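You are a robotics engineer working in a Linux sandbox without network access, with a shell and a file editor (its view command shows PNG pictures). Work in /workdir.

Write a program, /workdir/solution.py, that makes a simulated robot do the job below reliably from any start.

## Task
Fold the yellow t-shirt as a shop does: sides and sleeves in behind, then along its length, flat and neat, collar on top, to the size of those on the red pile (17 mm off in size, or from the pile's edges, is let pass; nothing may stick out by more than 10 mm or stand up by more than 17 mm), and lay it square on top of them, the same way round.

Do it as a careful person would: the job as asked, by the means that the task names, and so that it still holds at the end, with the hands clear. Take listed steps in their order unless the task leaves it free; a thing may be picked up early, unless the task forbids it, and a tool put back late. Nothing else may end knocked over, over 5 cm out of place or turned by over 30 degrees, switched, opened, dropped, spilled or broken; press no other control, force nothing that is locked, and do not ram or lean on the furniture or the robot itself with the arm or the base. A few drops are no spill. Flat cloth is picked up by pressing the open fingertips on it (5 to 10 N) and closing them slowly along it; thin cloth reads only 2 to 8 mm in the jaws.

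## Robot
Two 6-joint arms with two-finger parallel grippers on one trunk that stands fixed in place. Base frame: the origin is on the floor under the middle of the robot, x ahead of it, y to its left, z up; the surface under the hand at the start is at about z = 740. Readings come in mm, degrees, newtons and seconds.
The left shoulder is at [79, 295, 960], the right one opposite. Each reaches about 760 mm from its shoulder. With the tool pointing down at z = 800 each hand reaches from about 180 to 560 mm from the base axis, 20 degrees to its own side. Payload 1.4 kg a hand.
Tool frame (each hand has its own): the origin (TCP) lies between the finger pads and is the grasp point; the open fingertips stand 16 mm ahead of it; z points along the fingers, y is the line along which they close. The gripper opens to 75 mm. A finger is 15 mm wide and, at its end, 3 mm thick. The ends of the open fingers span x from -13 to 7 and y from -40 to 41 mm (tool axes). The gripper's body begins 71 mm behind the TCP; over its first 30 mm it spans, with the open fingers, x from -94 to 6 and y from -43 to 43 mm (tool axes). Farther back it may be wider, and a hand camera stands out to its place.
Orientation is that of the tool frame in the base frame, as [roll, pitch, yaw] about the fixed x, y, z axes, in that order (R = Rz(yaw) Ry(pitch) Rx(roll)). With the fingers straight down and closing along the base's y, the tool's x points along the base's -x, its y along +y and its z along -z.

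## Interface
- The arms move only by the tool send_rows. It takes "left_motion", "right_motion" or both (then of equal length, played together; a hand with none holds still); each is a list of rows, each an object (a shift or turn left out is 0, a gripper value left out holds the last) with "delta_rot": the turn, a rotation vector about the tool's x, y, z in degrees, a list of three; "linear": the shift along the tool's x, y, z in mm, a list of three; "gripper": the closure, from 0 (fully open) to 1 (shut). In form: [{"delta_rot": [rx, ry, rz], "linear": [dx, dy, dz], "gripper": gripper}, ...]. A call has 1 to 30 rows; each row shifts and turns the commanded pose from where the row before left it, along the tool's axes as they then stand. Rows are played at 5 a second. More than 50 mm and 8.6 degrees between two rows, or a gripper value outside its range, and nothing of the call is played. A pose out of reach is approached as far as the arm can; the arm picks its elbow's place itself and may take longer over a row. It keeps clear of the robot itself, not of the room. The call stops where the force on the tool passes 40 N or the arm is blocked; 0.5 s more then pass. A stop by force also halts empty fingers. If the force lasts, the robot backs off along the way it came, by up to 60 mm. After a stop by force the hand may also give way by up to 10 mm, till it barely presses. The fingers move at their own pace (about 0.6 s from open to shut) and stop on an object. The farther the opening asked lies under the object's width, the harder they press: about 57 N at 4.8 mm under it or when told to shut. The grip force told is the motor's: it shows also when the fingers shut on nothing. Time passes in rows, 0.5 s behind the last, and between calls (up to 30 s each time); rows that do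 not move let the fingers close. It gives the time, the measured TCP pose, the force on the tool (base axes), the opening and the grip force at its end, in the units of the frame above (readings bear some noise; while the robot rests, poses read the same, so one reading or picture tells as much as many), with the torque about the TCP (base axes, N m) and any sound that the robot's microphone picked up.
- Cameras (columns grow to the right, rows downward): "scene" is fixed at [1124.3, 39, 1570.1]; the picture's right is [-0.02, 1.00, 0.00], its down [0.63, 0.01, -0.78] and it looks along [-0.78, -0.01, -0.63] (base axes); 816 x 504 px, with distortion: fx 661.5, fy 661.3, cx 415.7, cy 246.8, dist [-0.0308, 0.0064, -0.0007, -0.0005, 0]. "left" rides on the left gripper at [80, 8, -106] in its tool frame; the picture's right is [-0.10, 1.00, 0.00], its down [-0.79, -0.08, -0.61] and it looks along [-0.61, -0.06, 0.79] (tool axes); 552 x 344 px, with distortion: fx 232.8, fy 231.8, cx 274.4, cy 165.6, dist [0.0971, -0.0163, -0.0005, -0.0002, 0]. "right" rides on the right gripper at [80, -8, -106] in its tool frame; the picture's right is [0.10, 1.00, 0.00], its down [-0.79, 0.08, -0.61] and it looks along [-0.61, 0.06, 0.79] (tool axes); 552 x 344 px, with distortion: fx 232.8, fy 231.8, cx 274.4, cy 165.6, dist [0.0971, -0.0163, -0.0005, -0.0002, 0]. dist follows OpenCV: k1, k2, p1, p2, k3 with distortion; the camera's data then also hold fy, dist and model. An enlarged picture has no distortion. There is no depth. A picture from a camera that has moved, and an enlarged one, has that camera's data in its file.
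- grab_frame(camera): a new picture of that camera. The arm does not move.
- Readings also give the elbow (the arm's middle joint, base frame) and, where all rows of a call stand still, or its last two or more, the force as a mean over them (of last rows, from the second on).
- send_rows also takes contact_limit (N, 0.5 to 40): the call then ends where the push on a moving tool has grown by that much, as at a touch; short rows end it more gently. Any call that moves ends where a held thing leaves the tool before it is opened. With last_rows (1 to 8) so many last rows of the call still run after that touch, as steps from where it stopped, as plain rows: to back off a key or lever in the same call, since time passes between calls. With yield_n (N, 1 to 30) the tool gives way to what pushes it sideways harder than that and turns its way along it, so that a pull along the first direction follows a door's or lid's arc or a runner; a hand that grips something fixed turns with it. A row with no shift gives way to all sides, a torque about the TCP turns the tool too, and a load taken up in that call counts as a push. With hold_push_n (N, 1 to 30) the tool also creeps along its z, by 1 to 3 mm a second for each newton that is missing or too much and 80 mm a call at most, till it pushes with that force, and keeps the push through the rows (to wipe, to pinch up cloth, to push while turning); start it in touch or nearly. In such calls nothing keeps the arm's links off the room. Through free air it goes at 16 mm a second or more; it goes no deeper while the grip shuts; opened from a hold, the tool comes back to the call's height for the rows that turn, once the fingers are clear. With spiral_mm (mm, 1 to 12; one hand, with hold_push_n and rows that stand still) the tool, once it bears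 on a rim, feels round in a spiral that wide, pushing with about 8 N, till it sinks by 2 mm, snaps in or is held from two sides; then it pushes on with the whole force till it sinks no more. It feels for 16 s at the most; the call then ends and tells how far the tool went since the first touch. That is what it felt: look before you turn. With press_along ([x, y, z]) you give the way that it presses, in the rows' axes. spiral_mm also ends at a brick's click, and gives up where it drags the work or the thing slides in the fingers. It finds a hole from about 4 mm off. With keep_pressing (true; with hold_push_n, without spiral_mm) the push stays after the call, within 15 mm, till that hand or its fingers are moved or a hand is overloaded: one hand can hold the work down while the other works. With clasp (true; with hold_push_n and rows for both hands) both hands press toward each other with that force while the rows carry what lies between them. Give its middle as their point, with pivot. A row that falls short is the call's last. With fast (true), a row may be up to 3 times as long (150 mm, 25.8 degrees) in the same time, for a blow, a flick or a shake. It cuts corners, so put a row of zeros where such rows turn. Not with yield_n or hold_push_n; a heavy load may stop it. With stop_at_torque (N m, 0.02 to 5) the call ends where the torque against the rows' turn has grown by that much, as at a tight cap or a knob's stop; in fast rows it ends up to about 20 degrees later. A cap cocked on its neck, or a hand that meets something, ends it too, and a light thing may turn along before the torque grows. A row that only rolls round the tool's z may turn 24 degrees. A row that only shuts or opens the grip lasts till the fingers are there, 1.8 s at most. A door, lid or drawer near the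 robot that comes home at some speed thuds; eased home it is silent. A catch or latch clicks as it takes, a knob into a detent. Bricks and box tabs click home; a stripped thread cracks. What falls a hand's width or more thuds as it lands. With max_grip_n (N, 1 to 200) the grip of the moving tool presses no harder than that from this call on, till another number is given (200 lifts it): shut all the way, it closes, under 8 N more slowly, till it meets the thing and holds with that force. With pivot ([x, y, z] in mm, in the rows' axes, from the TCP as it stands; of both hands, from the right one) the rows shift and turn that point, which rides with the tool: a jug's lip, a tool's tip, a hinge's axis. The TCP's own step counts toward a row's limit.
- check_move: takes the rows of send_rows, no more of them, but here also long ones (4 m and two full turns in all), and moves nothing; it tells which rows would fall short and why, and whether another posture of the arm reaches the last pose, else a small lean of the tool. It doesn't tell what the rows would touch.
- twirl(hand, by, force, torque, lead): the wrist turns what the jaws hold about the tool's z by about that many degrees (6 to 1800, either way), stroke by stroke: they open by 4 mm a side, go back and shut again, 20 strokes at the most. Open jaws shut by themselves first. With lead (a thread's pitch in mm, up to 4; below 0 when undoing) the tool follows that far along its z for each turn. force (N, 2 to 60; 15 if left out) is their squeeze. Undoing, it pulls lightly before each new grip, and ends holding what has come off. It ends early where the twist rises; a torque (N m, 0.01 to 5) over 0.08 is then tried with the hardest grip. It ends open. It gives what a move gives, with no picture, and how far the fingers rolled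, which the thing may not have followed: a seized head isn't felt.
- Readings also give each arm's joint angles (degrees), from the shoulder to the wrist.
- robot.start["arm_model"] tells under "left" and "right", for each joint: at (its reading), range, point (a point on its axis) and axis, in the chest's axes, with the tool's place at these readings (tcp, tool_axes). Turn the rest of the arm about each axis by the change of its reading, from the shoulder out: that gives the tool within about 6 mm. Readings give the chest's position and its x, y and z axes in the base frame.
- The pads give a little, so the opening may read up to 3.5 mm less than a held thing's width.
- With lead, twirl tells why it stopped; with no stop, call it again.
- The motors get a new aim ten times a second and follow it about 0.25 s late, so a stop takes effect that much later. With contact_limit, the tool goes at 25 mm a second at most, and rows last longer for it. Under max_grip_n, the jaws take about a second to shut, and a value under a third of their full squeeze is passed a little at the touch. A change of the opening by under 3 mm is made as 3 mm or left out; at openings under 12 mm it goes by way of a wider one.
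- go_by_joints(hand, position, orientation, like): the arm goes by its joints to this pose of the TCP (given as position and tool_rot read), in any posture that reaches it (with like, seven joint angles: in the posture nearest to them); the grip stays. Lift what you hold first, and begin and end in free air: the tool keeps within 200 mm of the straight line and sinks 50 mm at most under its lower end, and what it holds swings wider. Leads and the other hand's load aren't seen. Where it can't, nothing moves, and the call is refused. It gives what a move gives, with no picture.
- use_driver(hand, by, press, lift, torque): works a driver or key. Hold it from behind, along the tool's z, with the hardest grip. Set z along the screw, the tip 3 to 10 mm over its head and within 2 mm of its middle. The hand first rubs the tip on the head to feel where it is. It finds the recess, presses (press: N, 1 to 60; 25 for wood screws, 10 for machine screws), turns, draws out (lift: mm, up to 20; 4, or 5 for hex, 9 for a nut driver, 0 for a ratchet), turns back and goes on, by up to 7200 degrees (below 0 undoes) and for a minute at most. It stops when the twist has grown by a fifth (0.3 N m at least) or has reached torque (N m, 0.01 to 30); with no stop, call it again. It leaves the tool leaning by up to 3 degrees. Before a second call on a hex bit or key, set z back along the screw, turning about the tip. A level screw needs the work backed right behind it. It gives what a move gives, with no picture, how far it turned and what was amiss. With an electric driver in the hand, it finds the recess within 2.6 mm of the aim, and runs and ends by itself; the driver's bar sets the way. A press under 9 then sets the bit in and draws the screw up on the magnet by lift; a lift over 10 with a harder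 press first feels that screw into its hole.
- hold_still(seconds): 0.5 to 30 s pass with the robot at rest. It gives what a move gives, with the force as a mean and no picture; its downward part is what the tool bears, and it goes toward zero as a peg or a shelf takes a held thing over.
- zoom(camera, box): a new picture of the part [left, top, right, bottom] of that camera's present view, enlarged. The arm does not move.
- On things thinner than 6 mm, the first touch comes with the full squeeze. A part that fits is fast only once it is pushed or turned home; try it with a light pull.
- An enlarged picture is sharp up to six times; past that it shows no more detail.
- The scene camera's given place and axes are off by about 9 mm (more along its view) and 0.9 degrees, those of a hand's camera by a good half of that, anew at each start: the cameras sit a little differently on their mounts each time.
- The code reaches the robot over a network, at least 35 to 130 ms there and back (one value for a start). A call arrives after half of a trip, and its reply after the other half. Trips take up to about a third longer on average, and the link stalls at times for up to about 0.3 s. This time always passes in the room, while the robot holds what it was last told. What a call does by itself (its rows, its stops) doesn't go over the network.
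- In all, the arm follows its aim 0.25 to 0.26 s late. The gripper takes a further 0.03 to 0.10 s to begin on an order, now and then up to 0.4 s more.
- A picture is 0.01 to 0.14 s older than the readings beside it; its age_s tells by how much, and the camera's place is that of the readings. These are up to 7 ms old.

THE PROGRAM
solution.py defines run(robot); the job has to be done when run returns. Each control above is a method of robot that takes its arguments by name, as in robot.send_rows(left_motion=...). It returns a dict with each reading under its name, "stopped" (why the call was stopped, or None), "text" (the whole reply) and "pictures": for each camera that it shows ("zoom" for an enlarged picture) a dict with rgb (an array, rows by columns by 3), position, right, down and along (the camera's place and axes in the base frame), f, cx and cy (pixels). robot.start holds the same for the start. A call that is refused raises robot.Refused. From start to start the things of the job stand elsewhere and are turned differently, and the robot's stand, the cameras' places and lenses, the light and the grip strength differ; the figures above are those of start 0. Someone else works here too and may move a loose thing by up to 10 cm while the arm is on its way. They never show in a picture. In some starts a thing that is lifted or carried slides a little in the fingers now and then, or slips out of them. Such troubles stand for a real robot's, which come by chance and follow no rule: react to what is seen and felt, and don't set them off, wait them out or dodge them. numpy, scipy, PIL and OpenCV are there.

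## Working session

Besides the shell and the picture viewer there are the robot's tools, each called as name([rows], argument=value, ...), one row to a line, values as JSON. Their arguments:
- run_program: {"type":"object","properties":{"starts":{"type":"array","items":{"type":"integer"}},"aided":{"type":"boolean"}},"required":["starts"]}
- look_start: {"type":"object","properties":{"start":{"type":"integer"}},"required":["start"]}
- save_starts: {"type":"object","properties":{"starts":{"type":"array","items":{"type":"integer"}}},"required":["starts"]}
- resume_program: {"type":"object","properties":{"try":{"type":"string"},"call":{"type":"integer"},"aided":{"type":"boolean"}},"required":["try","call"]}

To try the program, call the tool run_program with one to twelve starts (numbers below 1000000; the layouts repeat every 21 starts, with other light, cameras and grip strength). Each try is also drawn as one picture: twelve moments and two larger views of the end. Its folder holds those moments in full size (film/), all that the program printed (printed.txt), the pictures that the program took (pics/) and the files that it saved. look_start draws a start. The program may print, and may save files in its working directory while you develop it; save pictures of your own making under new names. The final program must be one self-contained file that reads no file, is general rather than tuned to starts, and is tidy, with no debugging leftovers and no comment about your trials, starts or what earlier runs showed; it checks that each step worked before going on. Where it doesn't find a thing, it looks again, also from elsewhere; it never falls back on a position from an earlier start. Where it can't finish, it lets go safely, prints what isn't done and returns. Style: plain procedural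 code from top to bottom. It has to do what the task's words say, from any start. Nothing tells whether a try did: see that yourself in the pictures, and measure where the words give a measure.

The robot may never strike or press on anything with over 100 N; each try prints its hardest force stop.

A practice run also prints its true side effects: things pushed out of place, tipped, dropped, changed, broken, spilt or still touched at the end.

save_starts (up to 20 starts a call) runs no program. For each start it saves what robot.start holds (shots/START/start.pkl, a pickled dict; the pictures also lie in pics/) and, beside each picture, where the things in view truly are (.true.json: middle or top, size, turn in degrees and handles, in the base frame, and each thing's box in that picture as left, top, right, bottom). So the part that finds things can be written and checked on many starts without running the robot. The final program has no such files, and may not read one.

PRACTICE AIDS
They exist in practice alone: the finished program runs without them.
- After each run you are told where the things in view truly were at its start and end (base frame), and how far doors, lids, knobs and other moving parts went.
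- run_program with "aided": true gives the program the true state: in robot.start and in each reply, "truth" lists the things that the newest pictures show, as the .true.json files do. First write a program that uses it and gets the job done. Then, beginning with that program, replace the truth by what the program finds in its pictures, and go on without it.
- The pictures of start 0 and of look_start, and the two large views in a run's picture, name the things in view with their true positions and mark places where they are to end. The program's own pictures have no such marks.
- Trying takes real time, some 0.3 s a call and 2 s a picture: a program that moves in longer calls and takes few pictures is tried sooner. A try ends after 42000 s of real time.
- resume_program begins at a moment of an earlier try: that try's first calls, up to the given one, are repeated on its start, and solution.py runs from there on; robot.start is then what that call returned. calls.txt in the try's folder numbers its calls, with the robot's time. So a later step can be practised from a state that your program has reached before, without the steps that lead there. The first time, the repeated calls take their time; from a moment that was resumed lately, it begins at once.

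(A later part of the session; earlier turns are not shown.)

```bash
cd /workdir/runs; ls | tail -22; for s in 2 5 6 7 8 10 12 1; do echo "== $s"; grep -A3 -E "^MOVE (tow|nudge)" 017_start$s/printed.txt | grep -E "MOVE|got|missed" | cut -c1-330; grep "ON PILE" 017_start$s/printed.txt; done; grep -h -A1 -E "^MOVE (side|length)" 017_start[2567]/printed.txt | grep got
```

```text
016_start8
016_start9
017_start1
017_start10
017_start12
017_start15
017_start2
017_start3
017_start4
017_start5
017_start6
017_start7
017_start8
017_start9
018_start2
019_start2
020_start2
021_start2
022_start2
023_start2
024_start2
025_start2
== 2
MOVE tow strain 1.7 cost 0.0  right [588.  -22.  743.9]->[ 374.1 -331.   795.9] jaws [77.3 69. ] lean [35.  0.] {'grip': array([-49.5, -76.5]), 'bend': array([565.8, -67.3]), 'cost': np.float64(1.203549942311832), 'skew': np.float64(3.408533861361718), 'err': np.float64(0.5408881796345781)}
   got right [-2.9  5.6  0.2] w4.0 
MOVE nudge strain 0.3 cost 0.0  right [ 498.  -302.   783.1]->[ 481.7 -337.2  795.9] jaws [136.2 128.7] lean [10. 15.] 
   got right [-5.4  3.   2.2] w5.4 
MOVE nudge strain 0.2 cost 0.0  right [ 480.  -328.   783.1]->[ 471.5 -346.8  795.9] jaws [125.3 117.7] lean [10.  24.8] 
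   got right [-3.2  4.   0.6] w4.3 
MOVE nudge strain 0.4 cost 0.0  right [ 480.  -336.   783.1]->[ 476.2 -346.1  795.9] jaws [123.9 127.4] lean [10. 15.] 
   got right [-1.4  2.9  0.3] w4.3 
ON PILE [ 4.7 23.8] turn 11.3 size [227.8 187.6] off 47.8
ON PILE [-0.4 11.2] turn 6.3 size [220.3 190. ] off 23.8
ON PILE [0.1 6.8] turn 2.7 size [219.8 190.1] off 12.1
ON PILE [2.2 3.1] turn 0.2 size [222.  191.9] off 3.6
== 5
MOVE tow strain 3.3 cost 0.0  right [ 570.  -104.   743.5]->[ 485.4 -587.6  796.2] jaws [51.4 69.8] lean [28. 30.] {'grip': array([-50.2, -76.7]), 'bend': array([ 626. , -327.2]), 'cost': np.float64(2.886556356292386), 'skew': np.float64(-52.648592185475195), 'err': np.float64(0.7501679604472429)}
   got right [1.8 4.6 3.4] w4.0 
MOVE nudge strain 1.3 cost 0.0  right [ 596.  -526.   786.2]->[ 585.  -578.9  796.2] jaws [120.4 103.6] lean [35. 30.] 
   got right [-10.2   1.   -1.4] w3.2 
MOVE nudge strain 0.6 cost 0.0  right [ 592.  -574.   787.1]->[ 585.9 -590.1  796.2] jaws [114.2 109.7] lean [44.  35.5] 
   got right [-12.1   5.3  -4.3] w4.0 
MOVE nudge strain 0.5 cost 0.0  right [ 594.  -480.   785.5]->[ 601.4 -492.6  796.2] jaws [24.9 23.4] lean [28.  35.5] 
   got right [-7.7  2.   0.6] w2.8 
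ON PILE [ 0.3 26.7] turn 17.8 size [210.9 189.8] off 63.5
ON PILE [-0.6  9.1] turn 5.4 size [209.1 211.2] off 19.4
ON PILE [-2.1  7.5] turn 5.0 size [208.6 221.3] off 17.0
ON PILE [-1.1  5.4] turn 6.2 size [205.8 219.9] off 17.3
== 6
MOVE tow strain 2.8 cost 0.0  left [584.  -72.  744.4]->[ 308.  -339.   795.9] jaws [37.8 33.2] lean [40. 62.] {'grip': array([-102.2,  -74.3]), 'bend': array([ 558.1, -145.8]), 'cost': np.float64(2.041365990070002), 'skew': np.float64(-32.81299210898848), 'err': np.float64(0.6033979771173108)}
   got left [1.9 5.1 2.2] w4.3 
MOVE nudge strain 0.3 cost 0.0  right [ 482.  -230.   781.9]->[ 498.1 -258.8  795.9] jaws [14.7  5.3] lean [0. 0.] 
   got right [-6.9 -5.5  0. ] w2.3 
MOVE nudge strain 0.2 cost 0.0  right [ 474.  -322.   783.1]->[ 462.4 -343.1  795.9] jaws [138.7 128.8] lean [10.  0.] 
   got right [-4.1 -1.9  1.1] w3.4 
MOVE nudge strain 0.2 cost 0.0  right [ 334.  -196.   783.1]->[ 343.4 -180.1  795.9] jaws [134.4 127.7] lean [10.  0.] 
   got right [ 5.8 -5.8  4.2] w3.1 
ON PILE [-8.1  9.1] turn 12.1 size [240.9 188. ] off 36.5
ON PILE [-2.2  4.5] turn 9.8 size [243.3 188.4] off 26.6
ON PILE [-3.3 -1.1] turn 6.8 size [242.9 192.8] off 16.1
ON PILE [-1.5  2.4] turn 5.3 size [238.5 193.3] off 13.9
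== 7
MOVE tow strain 2.4 cost 0.0  right [578.  -98.  743.6]->[ 404.2 -426.4  796.3] jaws [65.1 54.9] lean [28. 15.] {'grip': array([-47.4, -74.2]), 'bend': array([ 589.6, -195.6]), 'cost': np.float64(1.8823928741673723), 'skew': np.float64(-31.64815274247465), 'err': np.float64(0.7688645137914705)}
   got right [6.3 6.3 1.1] w4.1 
MOVE nudge strain 0.2 cost 0.0  right [ 486.  -424.   783.5]->[ 454.1 -450.   796.3] jaws [102.8  89.2] lean [10.  24.5] 
   got right [-3.   5.7 -0.7] w4.6 
MOVE nudge strain 0.2 cost 0.0  right [ 386.  -434.   783.5]->[ 370.  -434.8  796.3] jaws [48.9 45.7] lean [10.  24.8] 
   got right [5.8 3.8 2.2] w4.6 
ON PILE [13.5 22.9] turn 11.8 size [209.1 211.7] off 46.5
ON PILE [8.2 7.9] turn 4.4 size [207.  230.9] off 17.5
== 8
MOVE tow strain 2.9 cost 0.0  right [566.   0. 744.]->[ 482.9 -342.7  796. ] jaws [66.2 84.3] lean [35. 15.] {'grip': array([-48.2, -80. ]), 'bend': array([513.9, -58.4]), 'cost': np.float64(2.13944098600607), 'skew': np.float64(7.855617520592091), 'err': np.float64(-0.3175916347720431)}
   got right [-3.4  4.9  1.5] w4.2 
MOVE nudge strain 0.3 cost 0.0  right [ 564.  -236.   783.2]->[ 586.4 -315.6  796. ] jaws [172.2 147.6] lean [10. 15.] 
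   got right [ 2.7  1.6 -0.2] w3.5 
MOVE nudge strain 0.3 cost 0.0  right [ 570.  -312.   783.2]->[ 579.3 -329.8  796. ] jaws [140.1 135.1] lean [10.  24.8] 
   got right [-4.8  2.9 -0.1] w3.8 
MOVE nudge strain 0.4 cost 0.0  right [ 562.  -226.   783.2]->[ 571.6 -228.9  796. ] jaws [19.1 22.5] lean [10.  24.8] 
   got right [ 2.1  0.8 -0.9] w1.6 
ON PILE [-21.9  41.8] turn 29.1 size [215.6 193.5] off 106.5
ON PILE [-9.2 15.6] turn 3.1 size [214.7 206.3] off 21.5
ON PILE [-9.1  8.1] turn 1.1 size [212.  215.4] off 11.1
ON PILE [-7.7  9.3] turn 1.6 size [212.8 215.1] off 12.3
== 10
MOVE tow strain 1.3 cost 0.0  right [538.  -66.  742.6]->[ 338.9 -401.1  796.2] jaws [66.3 54.6] lean [20.  0.] {'grip': array([-81.2, -80.7]), 'bend': array([528.2, -99.6]), 'cost': np.float64(0.9215015064456717), 'skew': np.float64(-7.368908346236594), 'err': np.float64(-0.07135019429085787)}
   got right [0.8 4.6 0.6] w4.0 
== 12
MOVE tow strain 1.5 cost 0.0  right [582.  -90.  742.5]->[ 426.4 -484.   796.1] jaws [84.4 66.8] lean [20.  24.5] {'grip': array([-49.6, -81.7]), 'bend': array([ 562.7, -198.9]), 'cost': np.float64(1.2222763345050278), 'skew': np.float64(4.473841038406647), 'err': np.float64(0.10903562841721737)}
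   got right [-3.1  6.   0.2] w6.7 
MOVE nudge strain 0.2 cost 0.0  right [ 450.  -474.   783.3]->[ 432.3 -486.3  796.1] jaws [74.8 71.9] lean [10.  24.8] 
   got right [2.3 4.6 2.1] w6.5 
MOVE nudge strain 0.3 cost 0.0  right [ 514.  -318.   783.3]->[ 505.2 -308.7  796.1] jaws [60.1 59.2] lean [10. 15.] 
   got right [-3.5 -3.   0.3] w4.4 
ON PILE [14.4 11.4] turn 4.4 size [215.1 193.6] off 22.1
ON PILE [ 2.9 -4.5] turn -3.8 size [214.2 191.9] off 11.9
ON PILE [ 3.3 -1.4] turn -1.6 size [214.1 192.5] off 6.1
== 1
MOVE tow strain 32.2 cost 0.0  right [350.   94.  740.4]->[ 415.7 -425.5  796.4] jaws [-120.    40.7] lean [ 0. 15.] {'grip': array([-48.6, -78.7]), 'bend': array([ 797.3, -318.4]), 'cost': np.float64(31.843440320015212), 'skew': np.float64(102.72160215348435), 'err': np.float64(2.2337326178627563)}
   got right [-7.2 -5.6  2.4] w4.2 
MOVE nudge strain 0.3 cost 0.0  right [ 460.  -376.   782.4]->[ 412.1 -365.3  796.4] jaws [165.9 168.9] lean [0. 0.] 
   got right [3.2 0.6 0.7] w5.0 
MOVE nudge strain 0.2 cost 0.0  right [ 478.  -322.   783.6]->[ 453.  -304.4  796.4] jaws [113.7 118.2] lean [10. 15.] 
   got right [ 2.4 -3.6  1.5] w4.6 
MOVE nudge strain 0.2 cost 0.0  right [ 492.  -294.   783.6]->[ 459.4 -278.6  796.4] jaws [ 99.5 107.4] lean [10. 15.] 
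   got right [ 1.5 -2.4  2.4] w4.5 
ON PILE [49.2 -6.4] turn -4.4 size [184.2 213.7] off 57.7
ON PILE [27.3 -9.7] turn -3.9 size [214.9 210.9] off 34.8
ON PILE [27.3 -8.6] turn -8.6 size [209. 215.] off 44.5
ON PILE [21.6 -3. ] turn -6.6 size [213.1 216.5] off 34.8
```

```bash
cd /workdir/dev; cat parts/p2_sight.py | sed -n 150,390p; cat dbg.py
```

```text
def rim_sides(bot, view):
    return np.round((rim_on_table(bot, view)[1] - bot.table[0]) / 90).astype(int) % 4


def guess_table(bot):
    """The table as its turn and the distances of its four edges from the origin."""
    middles, outward = (np.concatenate(x) for x in zip(*(rim_on_table(bot, view) for view in bot.views)))
    middles, outward = middles[length(middles) < 1600], outward[length(middles) < 1600]
    if len(middles) < 40:
        raise GiveUp("the table's edges were not found")
    angle = max(range(-45, 45), key=lambda a: np.exp(-(wrap(outward - a, 90) / 5) ** 2).sum())
    reaches = []
    for side in angle + 90 * np.arange(4):
        along = np.abs(wrap(outward - side)) < 15
        reaches.append(np.median(middles[along] @ heading(side)) if along.sum() > 5 else 3000.0)
    bot.table = np.array([angle] + reaches)


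def rim_misfit(place, axes, rim, sides, table, table_z):
    """By what angle, in radians, rays to the rim from cameras at these places miss the table's edges."""
    outward = table[0] + 90 * sides
    normals = unit(np.cross(at_height(heading(outward) * table[1 + sides, None], table_z) - place, at_height(heading(outward + 90), 0)))
    return ((axes @ rim[..., None])[..., 0] * normals).sum(1)


def calibrate(bot, tolerances):
    """Fit the errors of both arms and all cameras, and the table's place, to the rim and fingertips seen so far."""
    spread = np.r_[ARM_SPREAD, ARM_SPREAD, SCENE_SPREAD, 20, [300] * 4, 1.5]
    expected = np.r_[ARM_ERRORS, ARM_ERRORS, np.zeros(6), bot.table, TABLE_HEIGHT]
    owned = {"left": np.arange(29), "right": np.arange(29, 58), "scene": np.arange(58, 64)}
    x = np.r_[bot.errors, bot.table, bot.table_z]

    def misfit(x, camera):
        views = [view for view in bot.views if view.camera == camera]
        errors, firm = x[owned[camera]], []
        if camera in HANDS:
            arm, (place, axes) = arm_model(camera, errors), bot.mounts[camera]
            fingertips = pixels_of(bot.lenses[camera], (FINGERTIPS - place - arm.camera_shift) @ axes @ twist(arm.camera_turn))
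            off_reading = tip_pose(arm, as_true(arm, MID_POSTURE))[0] - tip_pose(AS_TOLD[camera], MID_POSTURE)[0]
            firm = np.r_[np.nan_to_num(fingertips - bot.fingertips[camera]).ravel(), off_reading / 3]
            places, turns = camera_pose(bot, SimpleNamespace(camera=camera, nudge=0, q=np.array([view.q for view in views]),
                                                             torques=np.array([view.torques for view in views])), arm)
        else:
            places, turns = (np.array([views[0].told[0] + errors[:3]]), np.array([views[0].told[1] @ twist(errors[3:])]))
        owner = np.repeat(np.arange(len(views)), [len(view.rim) for view in views])
        rim = np.vstack([view.rim[:, 0] for view in views])
        return np.r_[rim_misfit(places[owner], turns[owner], rim, sides[camera], x[64:69], x[69]) * views[0].lens["f"], firm]

    for tolerance in tolerances:
        sides = {camera: np.concatenate([rim_sides(bot, view) for view in bot.views if view.camera == camera]) for camera in owned}
        normal, gradient = np.eye(len(x)), (x - expected) / spread
        for camera, own in owned.items():
            now = misfit(x, camera)
            slopes = np.zeros((len(now), len(x)))
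            for column in np.r_[own, 64:70]:
                slopes[:, column] = (misfit(x + 1e-4 * spread * (np.arange(len(x)) == column), camera) - now) / 1e-4
            weights = 0.5 / tolerance ** 2 / (1 + (now / tolerance) ** 2) ** 2
            weights[len(sides[camera]):] = 1 / (1 + (now[len(sides[camera]):] / 15) ** 2)
            normal += slopes.T * weights @ slopes
            gradient += slopes.T * weights @ now
        x = x - spread * np.linalg.solve(normal, gradient)
        set_errors(bot, x[:64])
        bot.table, bot.table_z = x[64:69], x[69]


def set_errors(bot, errors):
    bot.errors, bot.scene_errors = errors, errors[58:]
    bot.arms = {"left": arm_model("left", errors[:29]), "right": arm_model("right", errors[29:58])}


def settle_view(bot, view):
    """Take out what play in the joints has left of a single view's error."""
    sides = rim_sides(bot, view)

    def misfit(nudge):
        view.nudge = nudge
        return np.r_[rim_misfit(*camera_pose(bot, view), view.rim[:, 0], sides, bot.table, bot.table_z) * view.lens["f"], nudge / 0.2]

    view.nudge = least_squares(misfit, np.zeros(3), loss="cauchy", f_scale=1.5, max_nfev=12).x


def table_room(bot, points):
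    """How far points lie inside the table's rim."""
    return (bot.table[1:] - points @ heading(bot.table[0] + 90 * np.arange(4)).T).min(-1)


def wake(robot):
    """All that the program knows about the robot, set up from the start's readings."""
    start = robot.start
    bot = SimpleNamespace(robot=robot, reply=start, aim={hand: read_joints(start, hand) for hand in HANDS}, aim_lost=set(),
                          table=None, table_z=TABLE_HEIGHT, pile=None, mounts={}, lenses={}, fingertips={},
                          casts={camera: colour_cast(picture["rgb"]) for camera, picture in start["pictures"].items()})
    set_errors(bot, np.r_[ARM_ERRORS, ARM_ERRORS, np.zeros(6)])
    for hand in HANDS:
        tip, tool = tip_pose(AS_TOLD[hand], bot.aim[hand])
        place, axes = told_pose(start["pictures"][hand])
        bot.mounts[hand] = tool.T @ (place - tip), tool.T @ axes
        bot.lenses[hand] = start["pictures"][hand]
    bot.views = [whole_view(bot, camera, picture) for camera, picture in start["pictures"].items()]
    bot.lookouts = {hand: lookouts(hand) for hand in HANDS}
    return bot


def survey(bot):
    for posture in SURVEY:
        travel(bot, {hand: posture for hand in HANDS}, FULL_OPENING)
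        bot.views += [snap(bot, hand) for hand in HANDS]
    bot.fingertips = {hand: fingertip_pixels(bot, hand) for hand in HANDS}
    guess_table(bot)
    calibrate(bot, (20, 12, 7, 4, 2, 1.2, 1))


# ---------------------------------------------------------------- the table seen from above

CELL = 2.0
MAP_ORIGIN = np.array([-200.0, -900.0])
MAP_SHAPE = (600, 900)


def map_points(cells):
    return MAP_ORIGIN + CELL * np.asarray(cells, float)


def map_value(layer, points):
    return ndimage.map_coordinates(layer, np.moveaxis((points - MAP_ORIGIN) / CELL, -1, 0), order=1, output=float, mode="nearest")


def lookouts(hand):
    """Postures from which a hand can look, high above the table and on its own side of the robot."""
    q = np.random.default_rng(0).uniform([-75, -30, 30, 30, 35, -110], [45, 60, 130, 82, 145, 110], (12000, 6))
    balls = arm_balls(AS_TOLD[hand], q)
    tip, tool = tip_pose(AS_TOLD[hand], q)
    return q[(room_around(balls, 930) > 10) & (tip[:, 2] > 930) & ((SIDE[hand] * balls[..., 1] - BALL_RADII).min(1) > 20)
             & (SIDE[hand] * tip[:, 1] > 60) & (balls[:, 5:, 0].min(1) > 90) & (tool[:, 2, 2] < -0.6)][:2500]


def sight_quality(bot, hand, postures, points):
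    """How well a hand's camera sees each point from each posture: 0 for not at all, 1 for straight from above."""
    tip, tool = tip_pose(bot.arms[hand], postures)
    place = tip + tool @ bot.mounts[hand][0]
    sight = points - place[:, None]
    clear = np.pad(~ndimage.binary_dilation(gripper_mask(hand), iterations=5)[10:-10, 10:-10], 10)
    x, y = np.moveaxis(np.clip(pixels_of(bot.lenses[hand], sight @ (tool @ bot.mounts[hand][1])), 0, [551, 343]).astype(int), -1, 0)
    seen = clear[y, x]
    for z in PLATFORM[:, 2]:
        crossing = place[:, None, :2] + sight[..., :2] * (z - place[:, None, 2:]) / sight[..., 2:]
        seen &= ((crossing < PLATFORM[0, :2]) | (crossing > PLATFORM[1, :2])).any(-1)
    return seen * (0.3 + 0.7 * (sight[..., 2] / length(sight)) ** 2)


def look_at(bot, points, views, hands=HANDS):
    """New views of places on the table, from the postures that add most to the given views.

    Gives none where these already show the places about as well as they can be seen.
    """
    points = at_height(points[np.linspace(0, len(points) - 1, 120).astype(int)], bot.table_z)
    quality = {hand: sight_quality(bot, hand, bot.lookouts[hand], points) for hand in hands}
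    covered = {hand: np.zeros(len(points)) for hand in HANDS}
    for view in views:
        if view.camera in HANDS:
            seen = sight_quality(bot, view.camera, as_true(bot.arms[view.camera], view.q)[None], points)[0]
            covered[view.camera] = np.maximum(covered[view.camera], seen)
    best = np.max([quality[hand].max(0) for hand in hands], 0)
    if len(views) > 3 and (np.maximum(*covered.values()) < 0.78 * best).sum() < 2:
        return []
    goals = {}
    for hand in sorted(hands, key=lambda h: -quality[h].sum(1).max()):
        gain = (np.maximum(quality[hand] - np.maximum(*covered.values()), 0) ** 1.5
                + 0.1 * np.maximum(quality[hand] - covered[hand], 0) + 0.02 * quality[hand]).sum(1)
        goals[hand] = bot.lookouts[hand][gain.argmax()]
        covered[hand] = np.maximum(covered[hand], quality[hand][gain.argmax()])
    travel(bot, goals, FULL_OPENING)
    if hands == HANDS:
        regain_aim(bot)
    new = [snap(bot, hand) for hand in hands]
    if len(bot.views) < 50 and hands == HANDS:
        bot.views += new
        calibrate(bot, (1,))
    for view in new:
        settle_view(bot, view)
    return new


def seen_at(bot, view, layer, points):
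    """What a layer of a view shows at a grid of points in space; 0 outside the picture."""
    place, axes = camera_pose(bot, view)
    pixels = pixels_of(view.lens, (points - place.astype(np.float32)) @ axes.astype(np.float32))
    return cv2.remap(layer, pixels.astype(np.float32), None, cv2.INTER_LINEAR)


def colour_map(bot, views, colour, z):
    """The largest patch at height z that some view shows in a colour (1 yellow, 2 red) and none shows as bare.

    The far scene camera counts only where the hands' cameras show nothing.
    """
    points = at_height(map_points(np.moveaxis(np.indices(MAP_SHAPE), 0, -1)), z).astype(np.float32)
    near, far = np.zeros((2,) + MAP_SHAPE + (3,), bool)
    for view in views:
        shown = near if view.camera in HANDS else far
        shown |= seen_at(bot, view, view.masks, points) > [230, 127, 127]
    shown = np.where(cv2.morphologyEx(near.any(-1).astype(np.uint8), cv2.MORPH_CLOSE, disk(12))[..., None], near, far)
    bare = shown[..., 0] | (shown[..., 2] if colour == 1 and z > bot.pile.top else False)
    patch = shown[..., colour] & ~bare & (table_room(bot, points[..., :2]) > (12 if colour == 2 else -8))
    patch = cv2.morphologyEx(patch.astype(np.uint8), cv2.MORPH_CLOSE, disk(1))
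    labels, count = ndimage.label(cv2.morphologyEx(patch, cv2.MORPH_OPEN, disk(1)))
    largest = 1 + np.argmax(np.bincount(labels.ravel(), minlength=2)[1:])
    return ndimage.binary_fill_holes(labels == largest)


def outline_of(patch):
    """The rim of a patch as points 4 mm apart, counter-clockwise."""
    contour = max(cv2.findContours(patch.astype(np.uint8), cv2.RETR_EXTERNAL, cv2.CHAIN_APPROX_NONE)[0], key=len)
    ring = map_points(ndimage.gaussian_filter1d(contour[:, 0, ::-1].astype(float), 1.3, axis=0, mode="wrap"))
    along = np.r_[0, np.cumsum(length(np.diff(ring, axis=0)))]
    return np.stack([np.interp(np.arange(0, along[-1], 4.0), along, x) for x in ring.T], 1)


def shape_of(patch):
    """A patch with its outline, its cells and a map of the distance from it (below 0 inside)."""
    inside, outside = (cv2.distanceTransform(x.astype(np.uint8), cv2.DIST_L2, 5) for x in (patch, ~patch))
    return SimpleNamespace(patch=patch, outline=outline_of(patch), points=map_points(np.argwhere(patch)),
                           distance=CELL * np.where(patch, 0.5 - inside, outside - 0.5))


def find_patch(bot, colour, z, near, name):
    """Look for a coloured thing round the points `near`, or all over the table; look again till it is seen whole."""
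    everywhere = np.mgrid[100:800:35, -750:750:35].reshape(2, -1).T.astype(float)
    everywhere = everywhere[table_room(bot, everywhere) > 0]
    views, shape = [], None
    for _ in range(6):
        new = look_at(bot, everywhere if near is None else near, views)
        if not new:
            break
        views += new if views else [snap(bot, "scene")] + new
        patch = colour_map(bot, views, colour, z)
        shape = shape_of(patch) if patch.sum() * CELL ** 2 > 8000 else None
        near = None if shape is None else map_points(np.argwhere(np.abs(shape.distance - 10) < 15))
    if shape is None:
        raise GiveUp(f"the {name} was not found")
    shape.views = views
    return shape
"""Development helpers: top-down pictures and replay of logged runs."""
import sys; sys.path.insert(0,'/workdir/dev')
from lib import *
from rec import *
from sheet import sheet
np.set_printoptions(precision=1,suppress=True,linewidth=220)
def top_grid(centre,size,res):
    g=np.mgrid[size/2:-size/2:-res,size/2:-size/2:-res]
    return np.moveaxis(g,0,-1)+centre
def top_px(p,centre,size,res): return np.round(((size/2-(np.asarray(p)[...,:2]-centre))/res)[...,::-1]).astype(np.int32)
def top_view(bot,views,centre,size=800,res=1.5,z=None):
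    P=at_height(top_grid(centre,size,res),z or bot.table_z+4).astype('f4'); acc=0; W=1e-12
    for v in views:
        C,A=camera_pose(bot,v); d=P-C
        ok=np.ones(v.rgb.shape[:2],'u1')
        if v.camera in HANDS and 'dist' in v.lens: ok[gripper_mask(v.camera)]=0
        ok=np.pad(ok[1:-1,1:-1],1); known=cv2.morphologyEx(v.masks.max(2),cv2.MORPH_CLOSE,disk(4))>0
        w=np.minimum(cv2.distanceTransform(ok*known,cv2.DIST_L2,3)/10,1)**3+1e-6*ok
        w=seen_at(bot,v,w.astype('f4'),P)*(-d[...,2]/length(d))**16
        im=v.rgb.astype('f4')*np.exp([bot.casts[v.camera][0],0,bot.casts[v.camera][1]]).astype('f4')
        g=v.masks[...,0]>0
        if g.sum()>500: im*=160/np.median(im[...,1][g])
        acc=acc+seen_at(bot,v,im,P)*w[...,None]; W=W+w
    return np.clip(acc/W[...,None],0,255).astype('u1')
def things(robot,name): return [t for t in robot.truth if name in t['name']]
class Replay:
    """Answers calls from a log, in order."""
    Refused=RuntimeError
    def __init__(s,run):
        s.L=[e for e in load('/workdir/runs/'+run) if not e[1].startswith('note')]; s.i=0; s.start=s._get()
    def _get(s):
        d=dict(s.L[s.i][3]); s.i+=1; d['pictures']={c:dec(p) for c,p in d['pictures'].items()}
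        if d.get('truth'): s.truth=d['truth']
        return d
    def note(s,*a,**k): pass
    def __getattr__(s,name):
        def call(**k):
            assert s.L[s.i][1]==name,(s.i,s.L[s.i][1],name)
            return s._get()
        return call
def slim(bot):
    return {k:v for k,v in vars(bot).items() if k in('errors','arms','scene_errors','table','table_z','pile','mounts','casts','fingertips')}|{'lenses':{h:{k:v for k,v in l.items() if k!='rgb'} for h,l in bot.lenses.items()}}
def pack(views): return [{k:(cv2.imencode('.png',x,[cv2.IMWRITE_PNG_COMPRESSION,1])[1] if k=='rgb' else x) for k,x in vars(v).items() if k!='masks'} for v in views]
def unpack(k):
    bot=SimpleNamespace(**k['bot']); views=[]
    for d in k['views']:
        v=SimpleNamespace(**d); v.rgb=cv2.imdecode(v.rgb,1); v.masks=colour_masks(v.rgb,bot.casts[v.camera]); views.append(v)
    return bot,views
def notes(run,name): return [(e[0],e[2]) for e in load('/workdir/runs/'+run) if e[1]=='note:'+name]
def start_no():
    import os; return int(os.getcwd().split('start')[-1].split('_')[0])
def keep(robot,bot,name,shirt,**k):
    robot.note('look',what=name,bot=slim(bot),views=[{a:b for a,b in vars(v).items() if a not in('masks','rgb')} for v in shirt.views],outline=shirt.outline,truth=robot.truth,**k)
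    y=things(robot,'yellow')
    print('LOOK',name,'area',len(shirt.points)*4,y[0] if y else None,flush=True)
def looks(run):
    """(name,bot,views,note) for each kept look; pictures are matched by camera place."""
    L=load('/workdir/runs/'+run); pics={}; out=[]
    for n,name,k,d in L:
        for c,p in d.get('pictures',{}).items(): pics[c,tuple(np.array(p['position'],float))]=p
        if name=='note:look':
            bot=SimpleNamespace(**k['bot']); views=[]
            for x in k['views']:
                v=SimpleNamespace(**x); v.rgb=dec(pics.get((v.camera,tuple(v.told[0]))))['rgb']; v.masks=colour_masks(v.rgb,bot.casts[v.camera]); views.append(v)
            out.append((k['what'],bot,views,dict(k,n=n)))
    return out
def resumed(robot,run,what):
    """The bot as it was kept in an earlier run, with a known aim."""
    k=[e[2] for e in load('/workdir/runs/'+run) if e[1]=='note:look' and (e[2]['what']==what or e[0]==what)][-1]
    bot=SimpleNamespace(**k['bot'],robot=robot,reply=robot.start,views=[None]*50,aim_lost=set(HANDS),lookouts={h:lookouts(h) for h in HANDS})
    if 'left_position' not in bot.reply: bot.reply=robot.hold_still(seconds=0.5)
    robot.start=dict(robot.start,pictures=robot.grab_frame(camera='scene')['pictures'])
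    bot.aim={h:read_joints(bot.reply,h) for h in HANDS}; regain_aim(bot)
    return bot,k
def variant():
    import os
    for i in range(100):
        try: os.mkdir(f'/tmp/variant/{i}'); return i
        except FileExistsError: pass
def guarded(f):
    def run(robot):
        import traceback
        try: f(Rec(robot))
        except Exception: traceback.print_exc(file=sys.stdout)
        print('cpu',time.process_time(),time.strftime('%H:%M:%S')); print(' '*3000)
    return run
def close_up(bot,hand,tag=''):
    bot.robot.grab_frame(camera=hand)
def peek(bot,point,half=110,camera='scene',tag=''):
    """A zoomed picture round a point."""
    v=SimpleNamespace(camera=camera,nudge=np.zeros(3))
    if camera=='scene':
        if not hasattr(bot,'scene_pic'): bot.scene_pic=bot.robot.grab_frame(camera='scene')['pictures']['scene']
        v.told=told_pose(bot.scene_pic); lens=bot.scene_pic; W,H=816,504
    else:
        v.q=read_joints(bot.reply,camera); v.torques=weight_torques(AS_TOLD[camera],v.q); lens=bot.lenses[camera]; W,H=552,344
    C,A=camera_pose(bot,v); p=np.r_[point[:2],point[2] if len(point)>2 else bot.table_z+15]
    c=pixels_of(lens,(p-C)@A); r=lens['f']*half/length(p-C)*np.array([1,H/W]); c=np.clip(c,r,[W,H]-r)
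    try: bot.robot.zoom(camera=camera,box=np.clip(np.r_[c-r,c+r],0,[W,H,W,H]).astype(int).tolist()); bot.robot.note('peek',tag=tag)
    except Exception as e: print('peek',e)
def look(bot,name,near,height=3,**k):
    s=find_shirt(bot,near,height); keep(bot.robot,bot,name,s,**k); return s
```

```bash
cd /workdir/dev; cat peeks.py; for r in 019 020 021 022 023 024 025; do echo "== $r"; grep -E "^(MOVE|FOLDED|ON PILE|LOOK|   got|grip|draw)" ../runs/${r}_start2/printed.txt | cut -c1-200; done
```

```text
"""peeks.py cols width run... : all peek pictures"""
from dbg import *
ims=[];lab=[]
for spec in sys.argv[3:]:
    r,*pick=spec.split(':',1); L=load('/workdir/runs/'+(r if 'start' in r else r.replace('_','_start',1))); got=[]
    for e,f in zip(L,L[1:]):
        if f[1]=='note:peek' and 'zoom' in e[3].get('pictures',{}): got.append((dec(e[3]['pictures']['zoom'])['rgb'],f"{r} {f[2]['tag']}"))
    if pick: got=[g for g in got if any(p in g[1] for p in pick[0].split(','))]
    ims+=[g[0] for g in got]; lab+=[g[1] for g in got]
sheet(ims,'/workdir/view/b.png',int(sys.argv[1]),int(sys.argv[2]),labels=lab)
== 019
grip [ -1.  -74.6]
MOVE hang strain 0.9 cost 0.0  right [646.  -10.  744.4]->[ 419.6 -332.9  796. ] jaws [100.3  84.5] lean [40. 15.] 
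   got right [-5.6  4.8 -1.2] w5.0 
LOOK #28 after side0 t=6min area 45312 views 7 {'centre': [404.0, -215.0, 786.0], 'top_z': 834.0} [[426.0, -261.0, 771.0]]
FOLDED [ 403.1 -182.8  401.8] [185.7 314.4] out 47.5 in -76.1 ('neck', array([ 51.6, -65.2]))
ON PILE [-22.  75.] turn 43.5 [185.7 314.4]
grip [  -5.4 -136.4]
MOVE hang strain 0.2 cost 0.0  right [ 490.  -288.   783.2]->[ 413.4 -394.5  796. ] jaws [131.8  89. ] lean [10. 15.] 
   got right [-3.9  4.  -0.6] w4.0 
LOOK #50 after side1 t=11min area 41612 views 5 {'centre': [396.0, -227.0, 790.0], 'top_z': 838.0} []
FOLDED [ 415.3 -220.5  409.4] [234.  218.6] out 11.9 in -53.8 ('neck', array([ -43.1, -101. ]))
ON PILE [-8.6 37.6] turn 51.1 [234.  218.6]
== 020
grip [-97.3  -0.3]
MOVE hang strain 0.9 cost 0.0  right [538.   46.  743.9]->[ 325.5 -255.8  796. ] jaws [-179.7  174.2] lean [35. 15.] 
   got right [ 1.5 -3.8 -1.9] w3.6 
LOOK #25 after fold hang t=5min area 35440 views 5 {'centre': [450.0, -264.0, 801.0], 'top_z': 841.0} [[426.0, -261.0, 771.0], [425.0, -260.0, 750.0]]
FOLDED [ 443.4 -264.9  352.3] [237.5 166.5] out 19.7 in -33.8 ('neck', array([100.7, -23.9]))
ON PILE [20.8 -5.9] turn -6.0 [237.5 166.5]
== 021
MOVE draw strain 0.3 cost 0.0  left [538.   46.  742.3]->[334.1  34.1 753.9] jaws [10.3 -3.3] lean [20.  24.8] 
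   got left [2.  2.2 0.2] w3.6 
LOOK #16 after draw t=2min area 34204 views 5 {'centre': [421.0, 36.0, 755.0], 'top_z': 793.0} 
FOLDED [420.5  34.3 356. ] [203.6 174.2] out 5.1 in -21.3 ('neck', array([40.5,  1.6]))
grip [ -1.6 -71.8]
MOVE drag strain 0.3 cost 0.0  right [424.  -38.  741.1]->[ 419.2 -327.1  796. ] jaws [86.  85.4] lean [10. nan] 
   got right [-0.1  3.3  3.6] w6.5 
LOOK #36 after side tow t=6min area 35256 views 5 {'centre': [417.0, -245.0, 797.0], 'top_z': 835.0} [[426.0, -261.0, 771.0], [425.0, -260.0, 750.0]]
FOLDED [ 422.9 -249.3  357.2] [202.  189.3] out 8.9 in -27.3 ('neck', array([31.4, -6.2]))
ON PILE [-0.1  9.1] turn -1.1 [202.  189.3]
== 022
grips [[-16.6  40.2]
MOVE length strain 1.2 cost 0.0  right [300.  -12.  743.9]->[708.4  33.3 765.9] jaws [-173.7 -175.9] lean [35. 62.] left [288.   76.  744.4]->[700.8 121.8 765.9] jaws [6.3 2.2] lean [40.  48.4] 
   got right [-2.5 -6.8 -2.1] w1.1 left [ 0.   3.5 -1.1] w2.5 
LOOK #18 after length t=31min area 37156 views 5 {'centre': [597.0, 65.0, 755.0], 'top_z': 800.0} 
FOLDED [605.1  62.6   7.7] [209.5 185.3] out 3.9 in -13.9 ('neck', array([68. , 11.5]))
MOVE slide strain 0.4 cost 0.0 [540.1 -11.7  -1.7] left [598.9  63.7 747.1]->[534.2  -9.6 746.9] jaws [67.7 58.3] lean [27.5 25. ] 
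LOOK #29 after stage t=33min area 36700 views 5 {'centre': [543.0, -8.0, 754.0], 'top_z': 798.0} 
FOLDED [550.  -10.  357.8] [207.8 182.4] out 3.6 in -11.4 ('neck', array([68.7,  7.6]))
grip [-33.2 -75.3]
MOVE drag strain 0.3 cost 0.0  right [514.  -84.  741.1]->[ 388.  -337.8  796. ] jaws [73.5 68.6] lean [10. 15.] 
   got right [1.8 6.2 2.6] w5.4 
LOOK #50 after tow40 t=38min area 41152 views 5 {'centre': [435.0, -219.0, 789.0], 'top_z': 824.0} [[426.0, -261.0, 771.0], [425.0, -260.0, 750.0]]
FOLDED [ 459.4 -234.3  386.6] [223.  221.5] out 17.5 in -69.3 ('neck', array([ 41.4, -50.6]))
ON PILE [35.9 25.1] turn 28.3 [223.  221.5]
== 023
grips [[-36.9  74.6]
MOVE length strain 0.7 cost 0.0  right [324.  -44.  741.1]->[692.   -3.2 769.9] jaws [-173.7   20.2] lean [10.  45.2] left [302.  108.  743.9]->[680.1 149.9 769.9] jaws [   6.3 -178.5] lean [35.  35.5
   got right [ 2.5 -1.4  0.4] w2.9 left [3.2 2.8 0.4] w3.2 
LOOK #17 after length t=4min area 44380 views 5 {'centre': [605.0, 60.0, 754.0], 'top_z': 793.0} 
FOLDED [605.7  56.2   2. ] [203.5 244.5] out 14.7 in -31.4 ('neck', array([75.2, 25.2]))
grip [-76.4 -75.6]
MOVE tow strain 6.0 cost 0.0  right [532.  -22.  743.2]->[ 347.1 -328.9  796. ] jaws [56.7 53.9] lean [28.  0.] {'grip': array([-76.4, -75.6]), 'bend': array([ 576.3, -175.1]), 'cost': np.float64(5.55
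   got right [0.2 5.9 1.2] w4.3 
LOOK #38 after tow t=9min area 44444 views 5 {'centre': [417.0, -236.0, 791.0], 'top_z': 818.0} [[426.0, -261.0, 771.0], [425.0, -260.0, 750.0]]
FOLDED [ 424.6 -238.1  366.1] [218.  219.5] out 13.8 in -23.1 ('neck', array([100.5,   4.5]))
ON PILE [ 1.2 20.3] turn 7.8 [218.  219.5]
MOVE slide strain 1.3 cost 0.0 [ 422.8 -258.4  358.3] left [ 423.5 -237.6  798.7]->[ 421.8 -257.7  798.9] jaws [51.1 43.3] lean [42.5 45. ] 
LOOK #49 after pile slide t=10min area 42716 views 5 {'centre': [418.0, -239.0, 790.0], 'top_z': 818.0} [[426.0, -261.0, 771.0]]
FOLDED [ 425.7 -245.7  364.3] [219.4 210.9] out 8.5 in -22.2 ('neck', array([99.4, 11.3]))
ON PILE [ 2.6 12.7] turn 6.0 [219.4 210.9]
== 024
grips [[-36.9  74.6]
MOVE length strain 0.8 cost 0.0  right [324.  -44.  741.1]->[692.   -3.2 767.9] jaws [-173.7 -172.9] lean [10.  48.4] left [300.  106.  743.9]->[682.5 148.4 767.9] jaws [6.3 1.4] lean [35.  35.5] 
   got right [ 0.3 -1.7  0.8] w4.0 left [3.8 3.1 0.5] w2.5 
LOOK #14 after length t=4min area 34912 views 5 {'centre': [621.0, 67.0, 756.0], 'top_z': 798.0} 
FOLDED [625.2  64.7   9.1] [213.5 179.1] out 3.8 in -27.2 ('neck', array([45.9, -3. ]))
grip [-87.  -72.7]
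MOVE tow strain 13.2 cost 0.0  right [556.  -20.  743.9]->[ 381.  -327.7  796. ] jaws [59.  40.7] lean [35. 15.] {'grip': array([-87. , -72.7]), 'bend': array([ 693.7, -235.1]), 'cost': np.float64(12.
   got right [0.9 4.8 0.5] w4.0 
LOOK #33 after tow t=16min area 31504 views 5 {'centre': [485.0, -279.0, 793.0], 'top_z': 826.0} []
FOLDED [ 479.6 -277.9  350.3] [185.1 178.9] out 14.7 in -19.4 ('neck', array([82.6, -6.4]))
ON PILE [ 57.4 -17.8] turn -8.0 [185.1 178.9]
draw [-87.2  30.9] [-80.   2.] swing 9.6 left 8.2
MOVE draw strain 0.2 cost 0.0  right [ 418.  -236.   783.2]->[ 339.5 -220.6  796. ] jaws [158.3 166.3] lean [10. nan] 
   got right [ 5.7 -0.6  3.6] w6.8 
LOOK #45 after draw t=19min area 36872 views 5 {'centre': [432.0, -261.0, 796.0], 'top_z': 826.0} [[426.0, -261.0, 771.0], [425.0, -260.0, 750.0]]
FOLDED [ 437.9 -262.3  358.7] [213.  179.8] out 7.6 in -17.6 ('neck', array([93.2, -1.6]))
ON PILE [15.2 -3.5] turn 0.4 [213.  179.8]
== 025
grips [[-22.7  38.9]
MOVE length strain 1.1 cost 0.0  right [306.  -10.  743.9]->[702.1  33.9 767.9] jaws [-173.7 -175.7] lean [35. 62.] left [294.   74.  744.4]->[695.4 118.5 767.9] jaws [6.3 1.8] lean [40.  48.4] 
   got right [-2.2 -5.9 -2. ] w2.2 left [2.  2.  0.1] w4.0 
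LOOK #14 after length t=3min area 37004 views 5 {'centre': [609.0, 62.0, 756.0], 'top_z': 796.0} 
FOLDED [617.2  60.7   7. ] [216.6 183.9] out 2.8 in -27.4 ('neck', array([90.3,  7.3]))
grip [-94.5 -72.1]
MOVE tow strain 17.0 cost 0.0  right [536.  -22.  743.2]->[ 373.8 -326.4  796. ] jaws [54.4 40.9] lean [28. 15.] {'grip': array([-94.5, -72.1]), 'bend': array([ 711.8, -251.7]), 'cost': np.float64(16.
   got right [3.4 6.8 2. ] w8.3 
LOOK #33 after tow t=9min area 29172 views 5 {'centre': [480.0, -279.0, 796.0], 'top_z': 830.0} []
FOLDED [ 480.7 -278.   353.4] [214.3 174. ] out 7.4 in -45.1 ('neck', array([ 92.8, -16.4]))
ON PILE [ 58.4 -18. ] turn -4.9 [214.3 174. ]
draw [-64.1  19.4] [-64.   8.] swing 4.6 left 1.0
MOVE draw strain 0.4 cost 0.0  right [ 424.  -252.   783.2]->[ 361.3 -236.7  796. ] jaws [163.1 162.2] lean [10. nan] 
   got right [ 7.3 -0.2  5.2] w3.6 
LOOK #46 after draw t=12min area 33020 views 5 {'centre': [440.0, -263.0, 799.0], 'top_z': 834.0} [[417.0, -263.0, 771.0], [424.0, -260.0, 750.0]]
FOLDED [ 443.6 -261.3  359. ] [211.3 178.4] out 8.5 in -35.2 ('neck', array([98.6, -9.9]))
ON PILE [20.9 -2.4] turn 0.6 [211.3 178.4]
```

```bash
cd /workdir/dev; ./py peeks.py 4 480 021_2:end 022_2:end 024_2:end 025_2:end 023_2:end
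```

```text
(no output)
```

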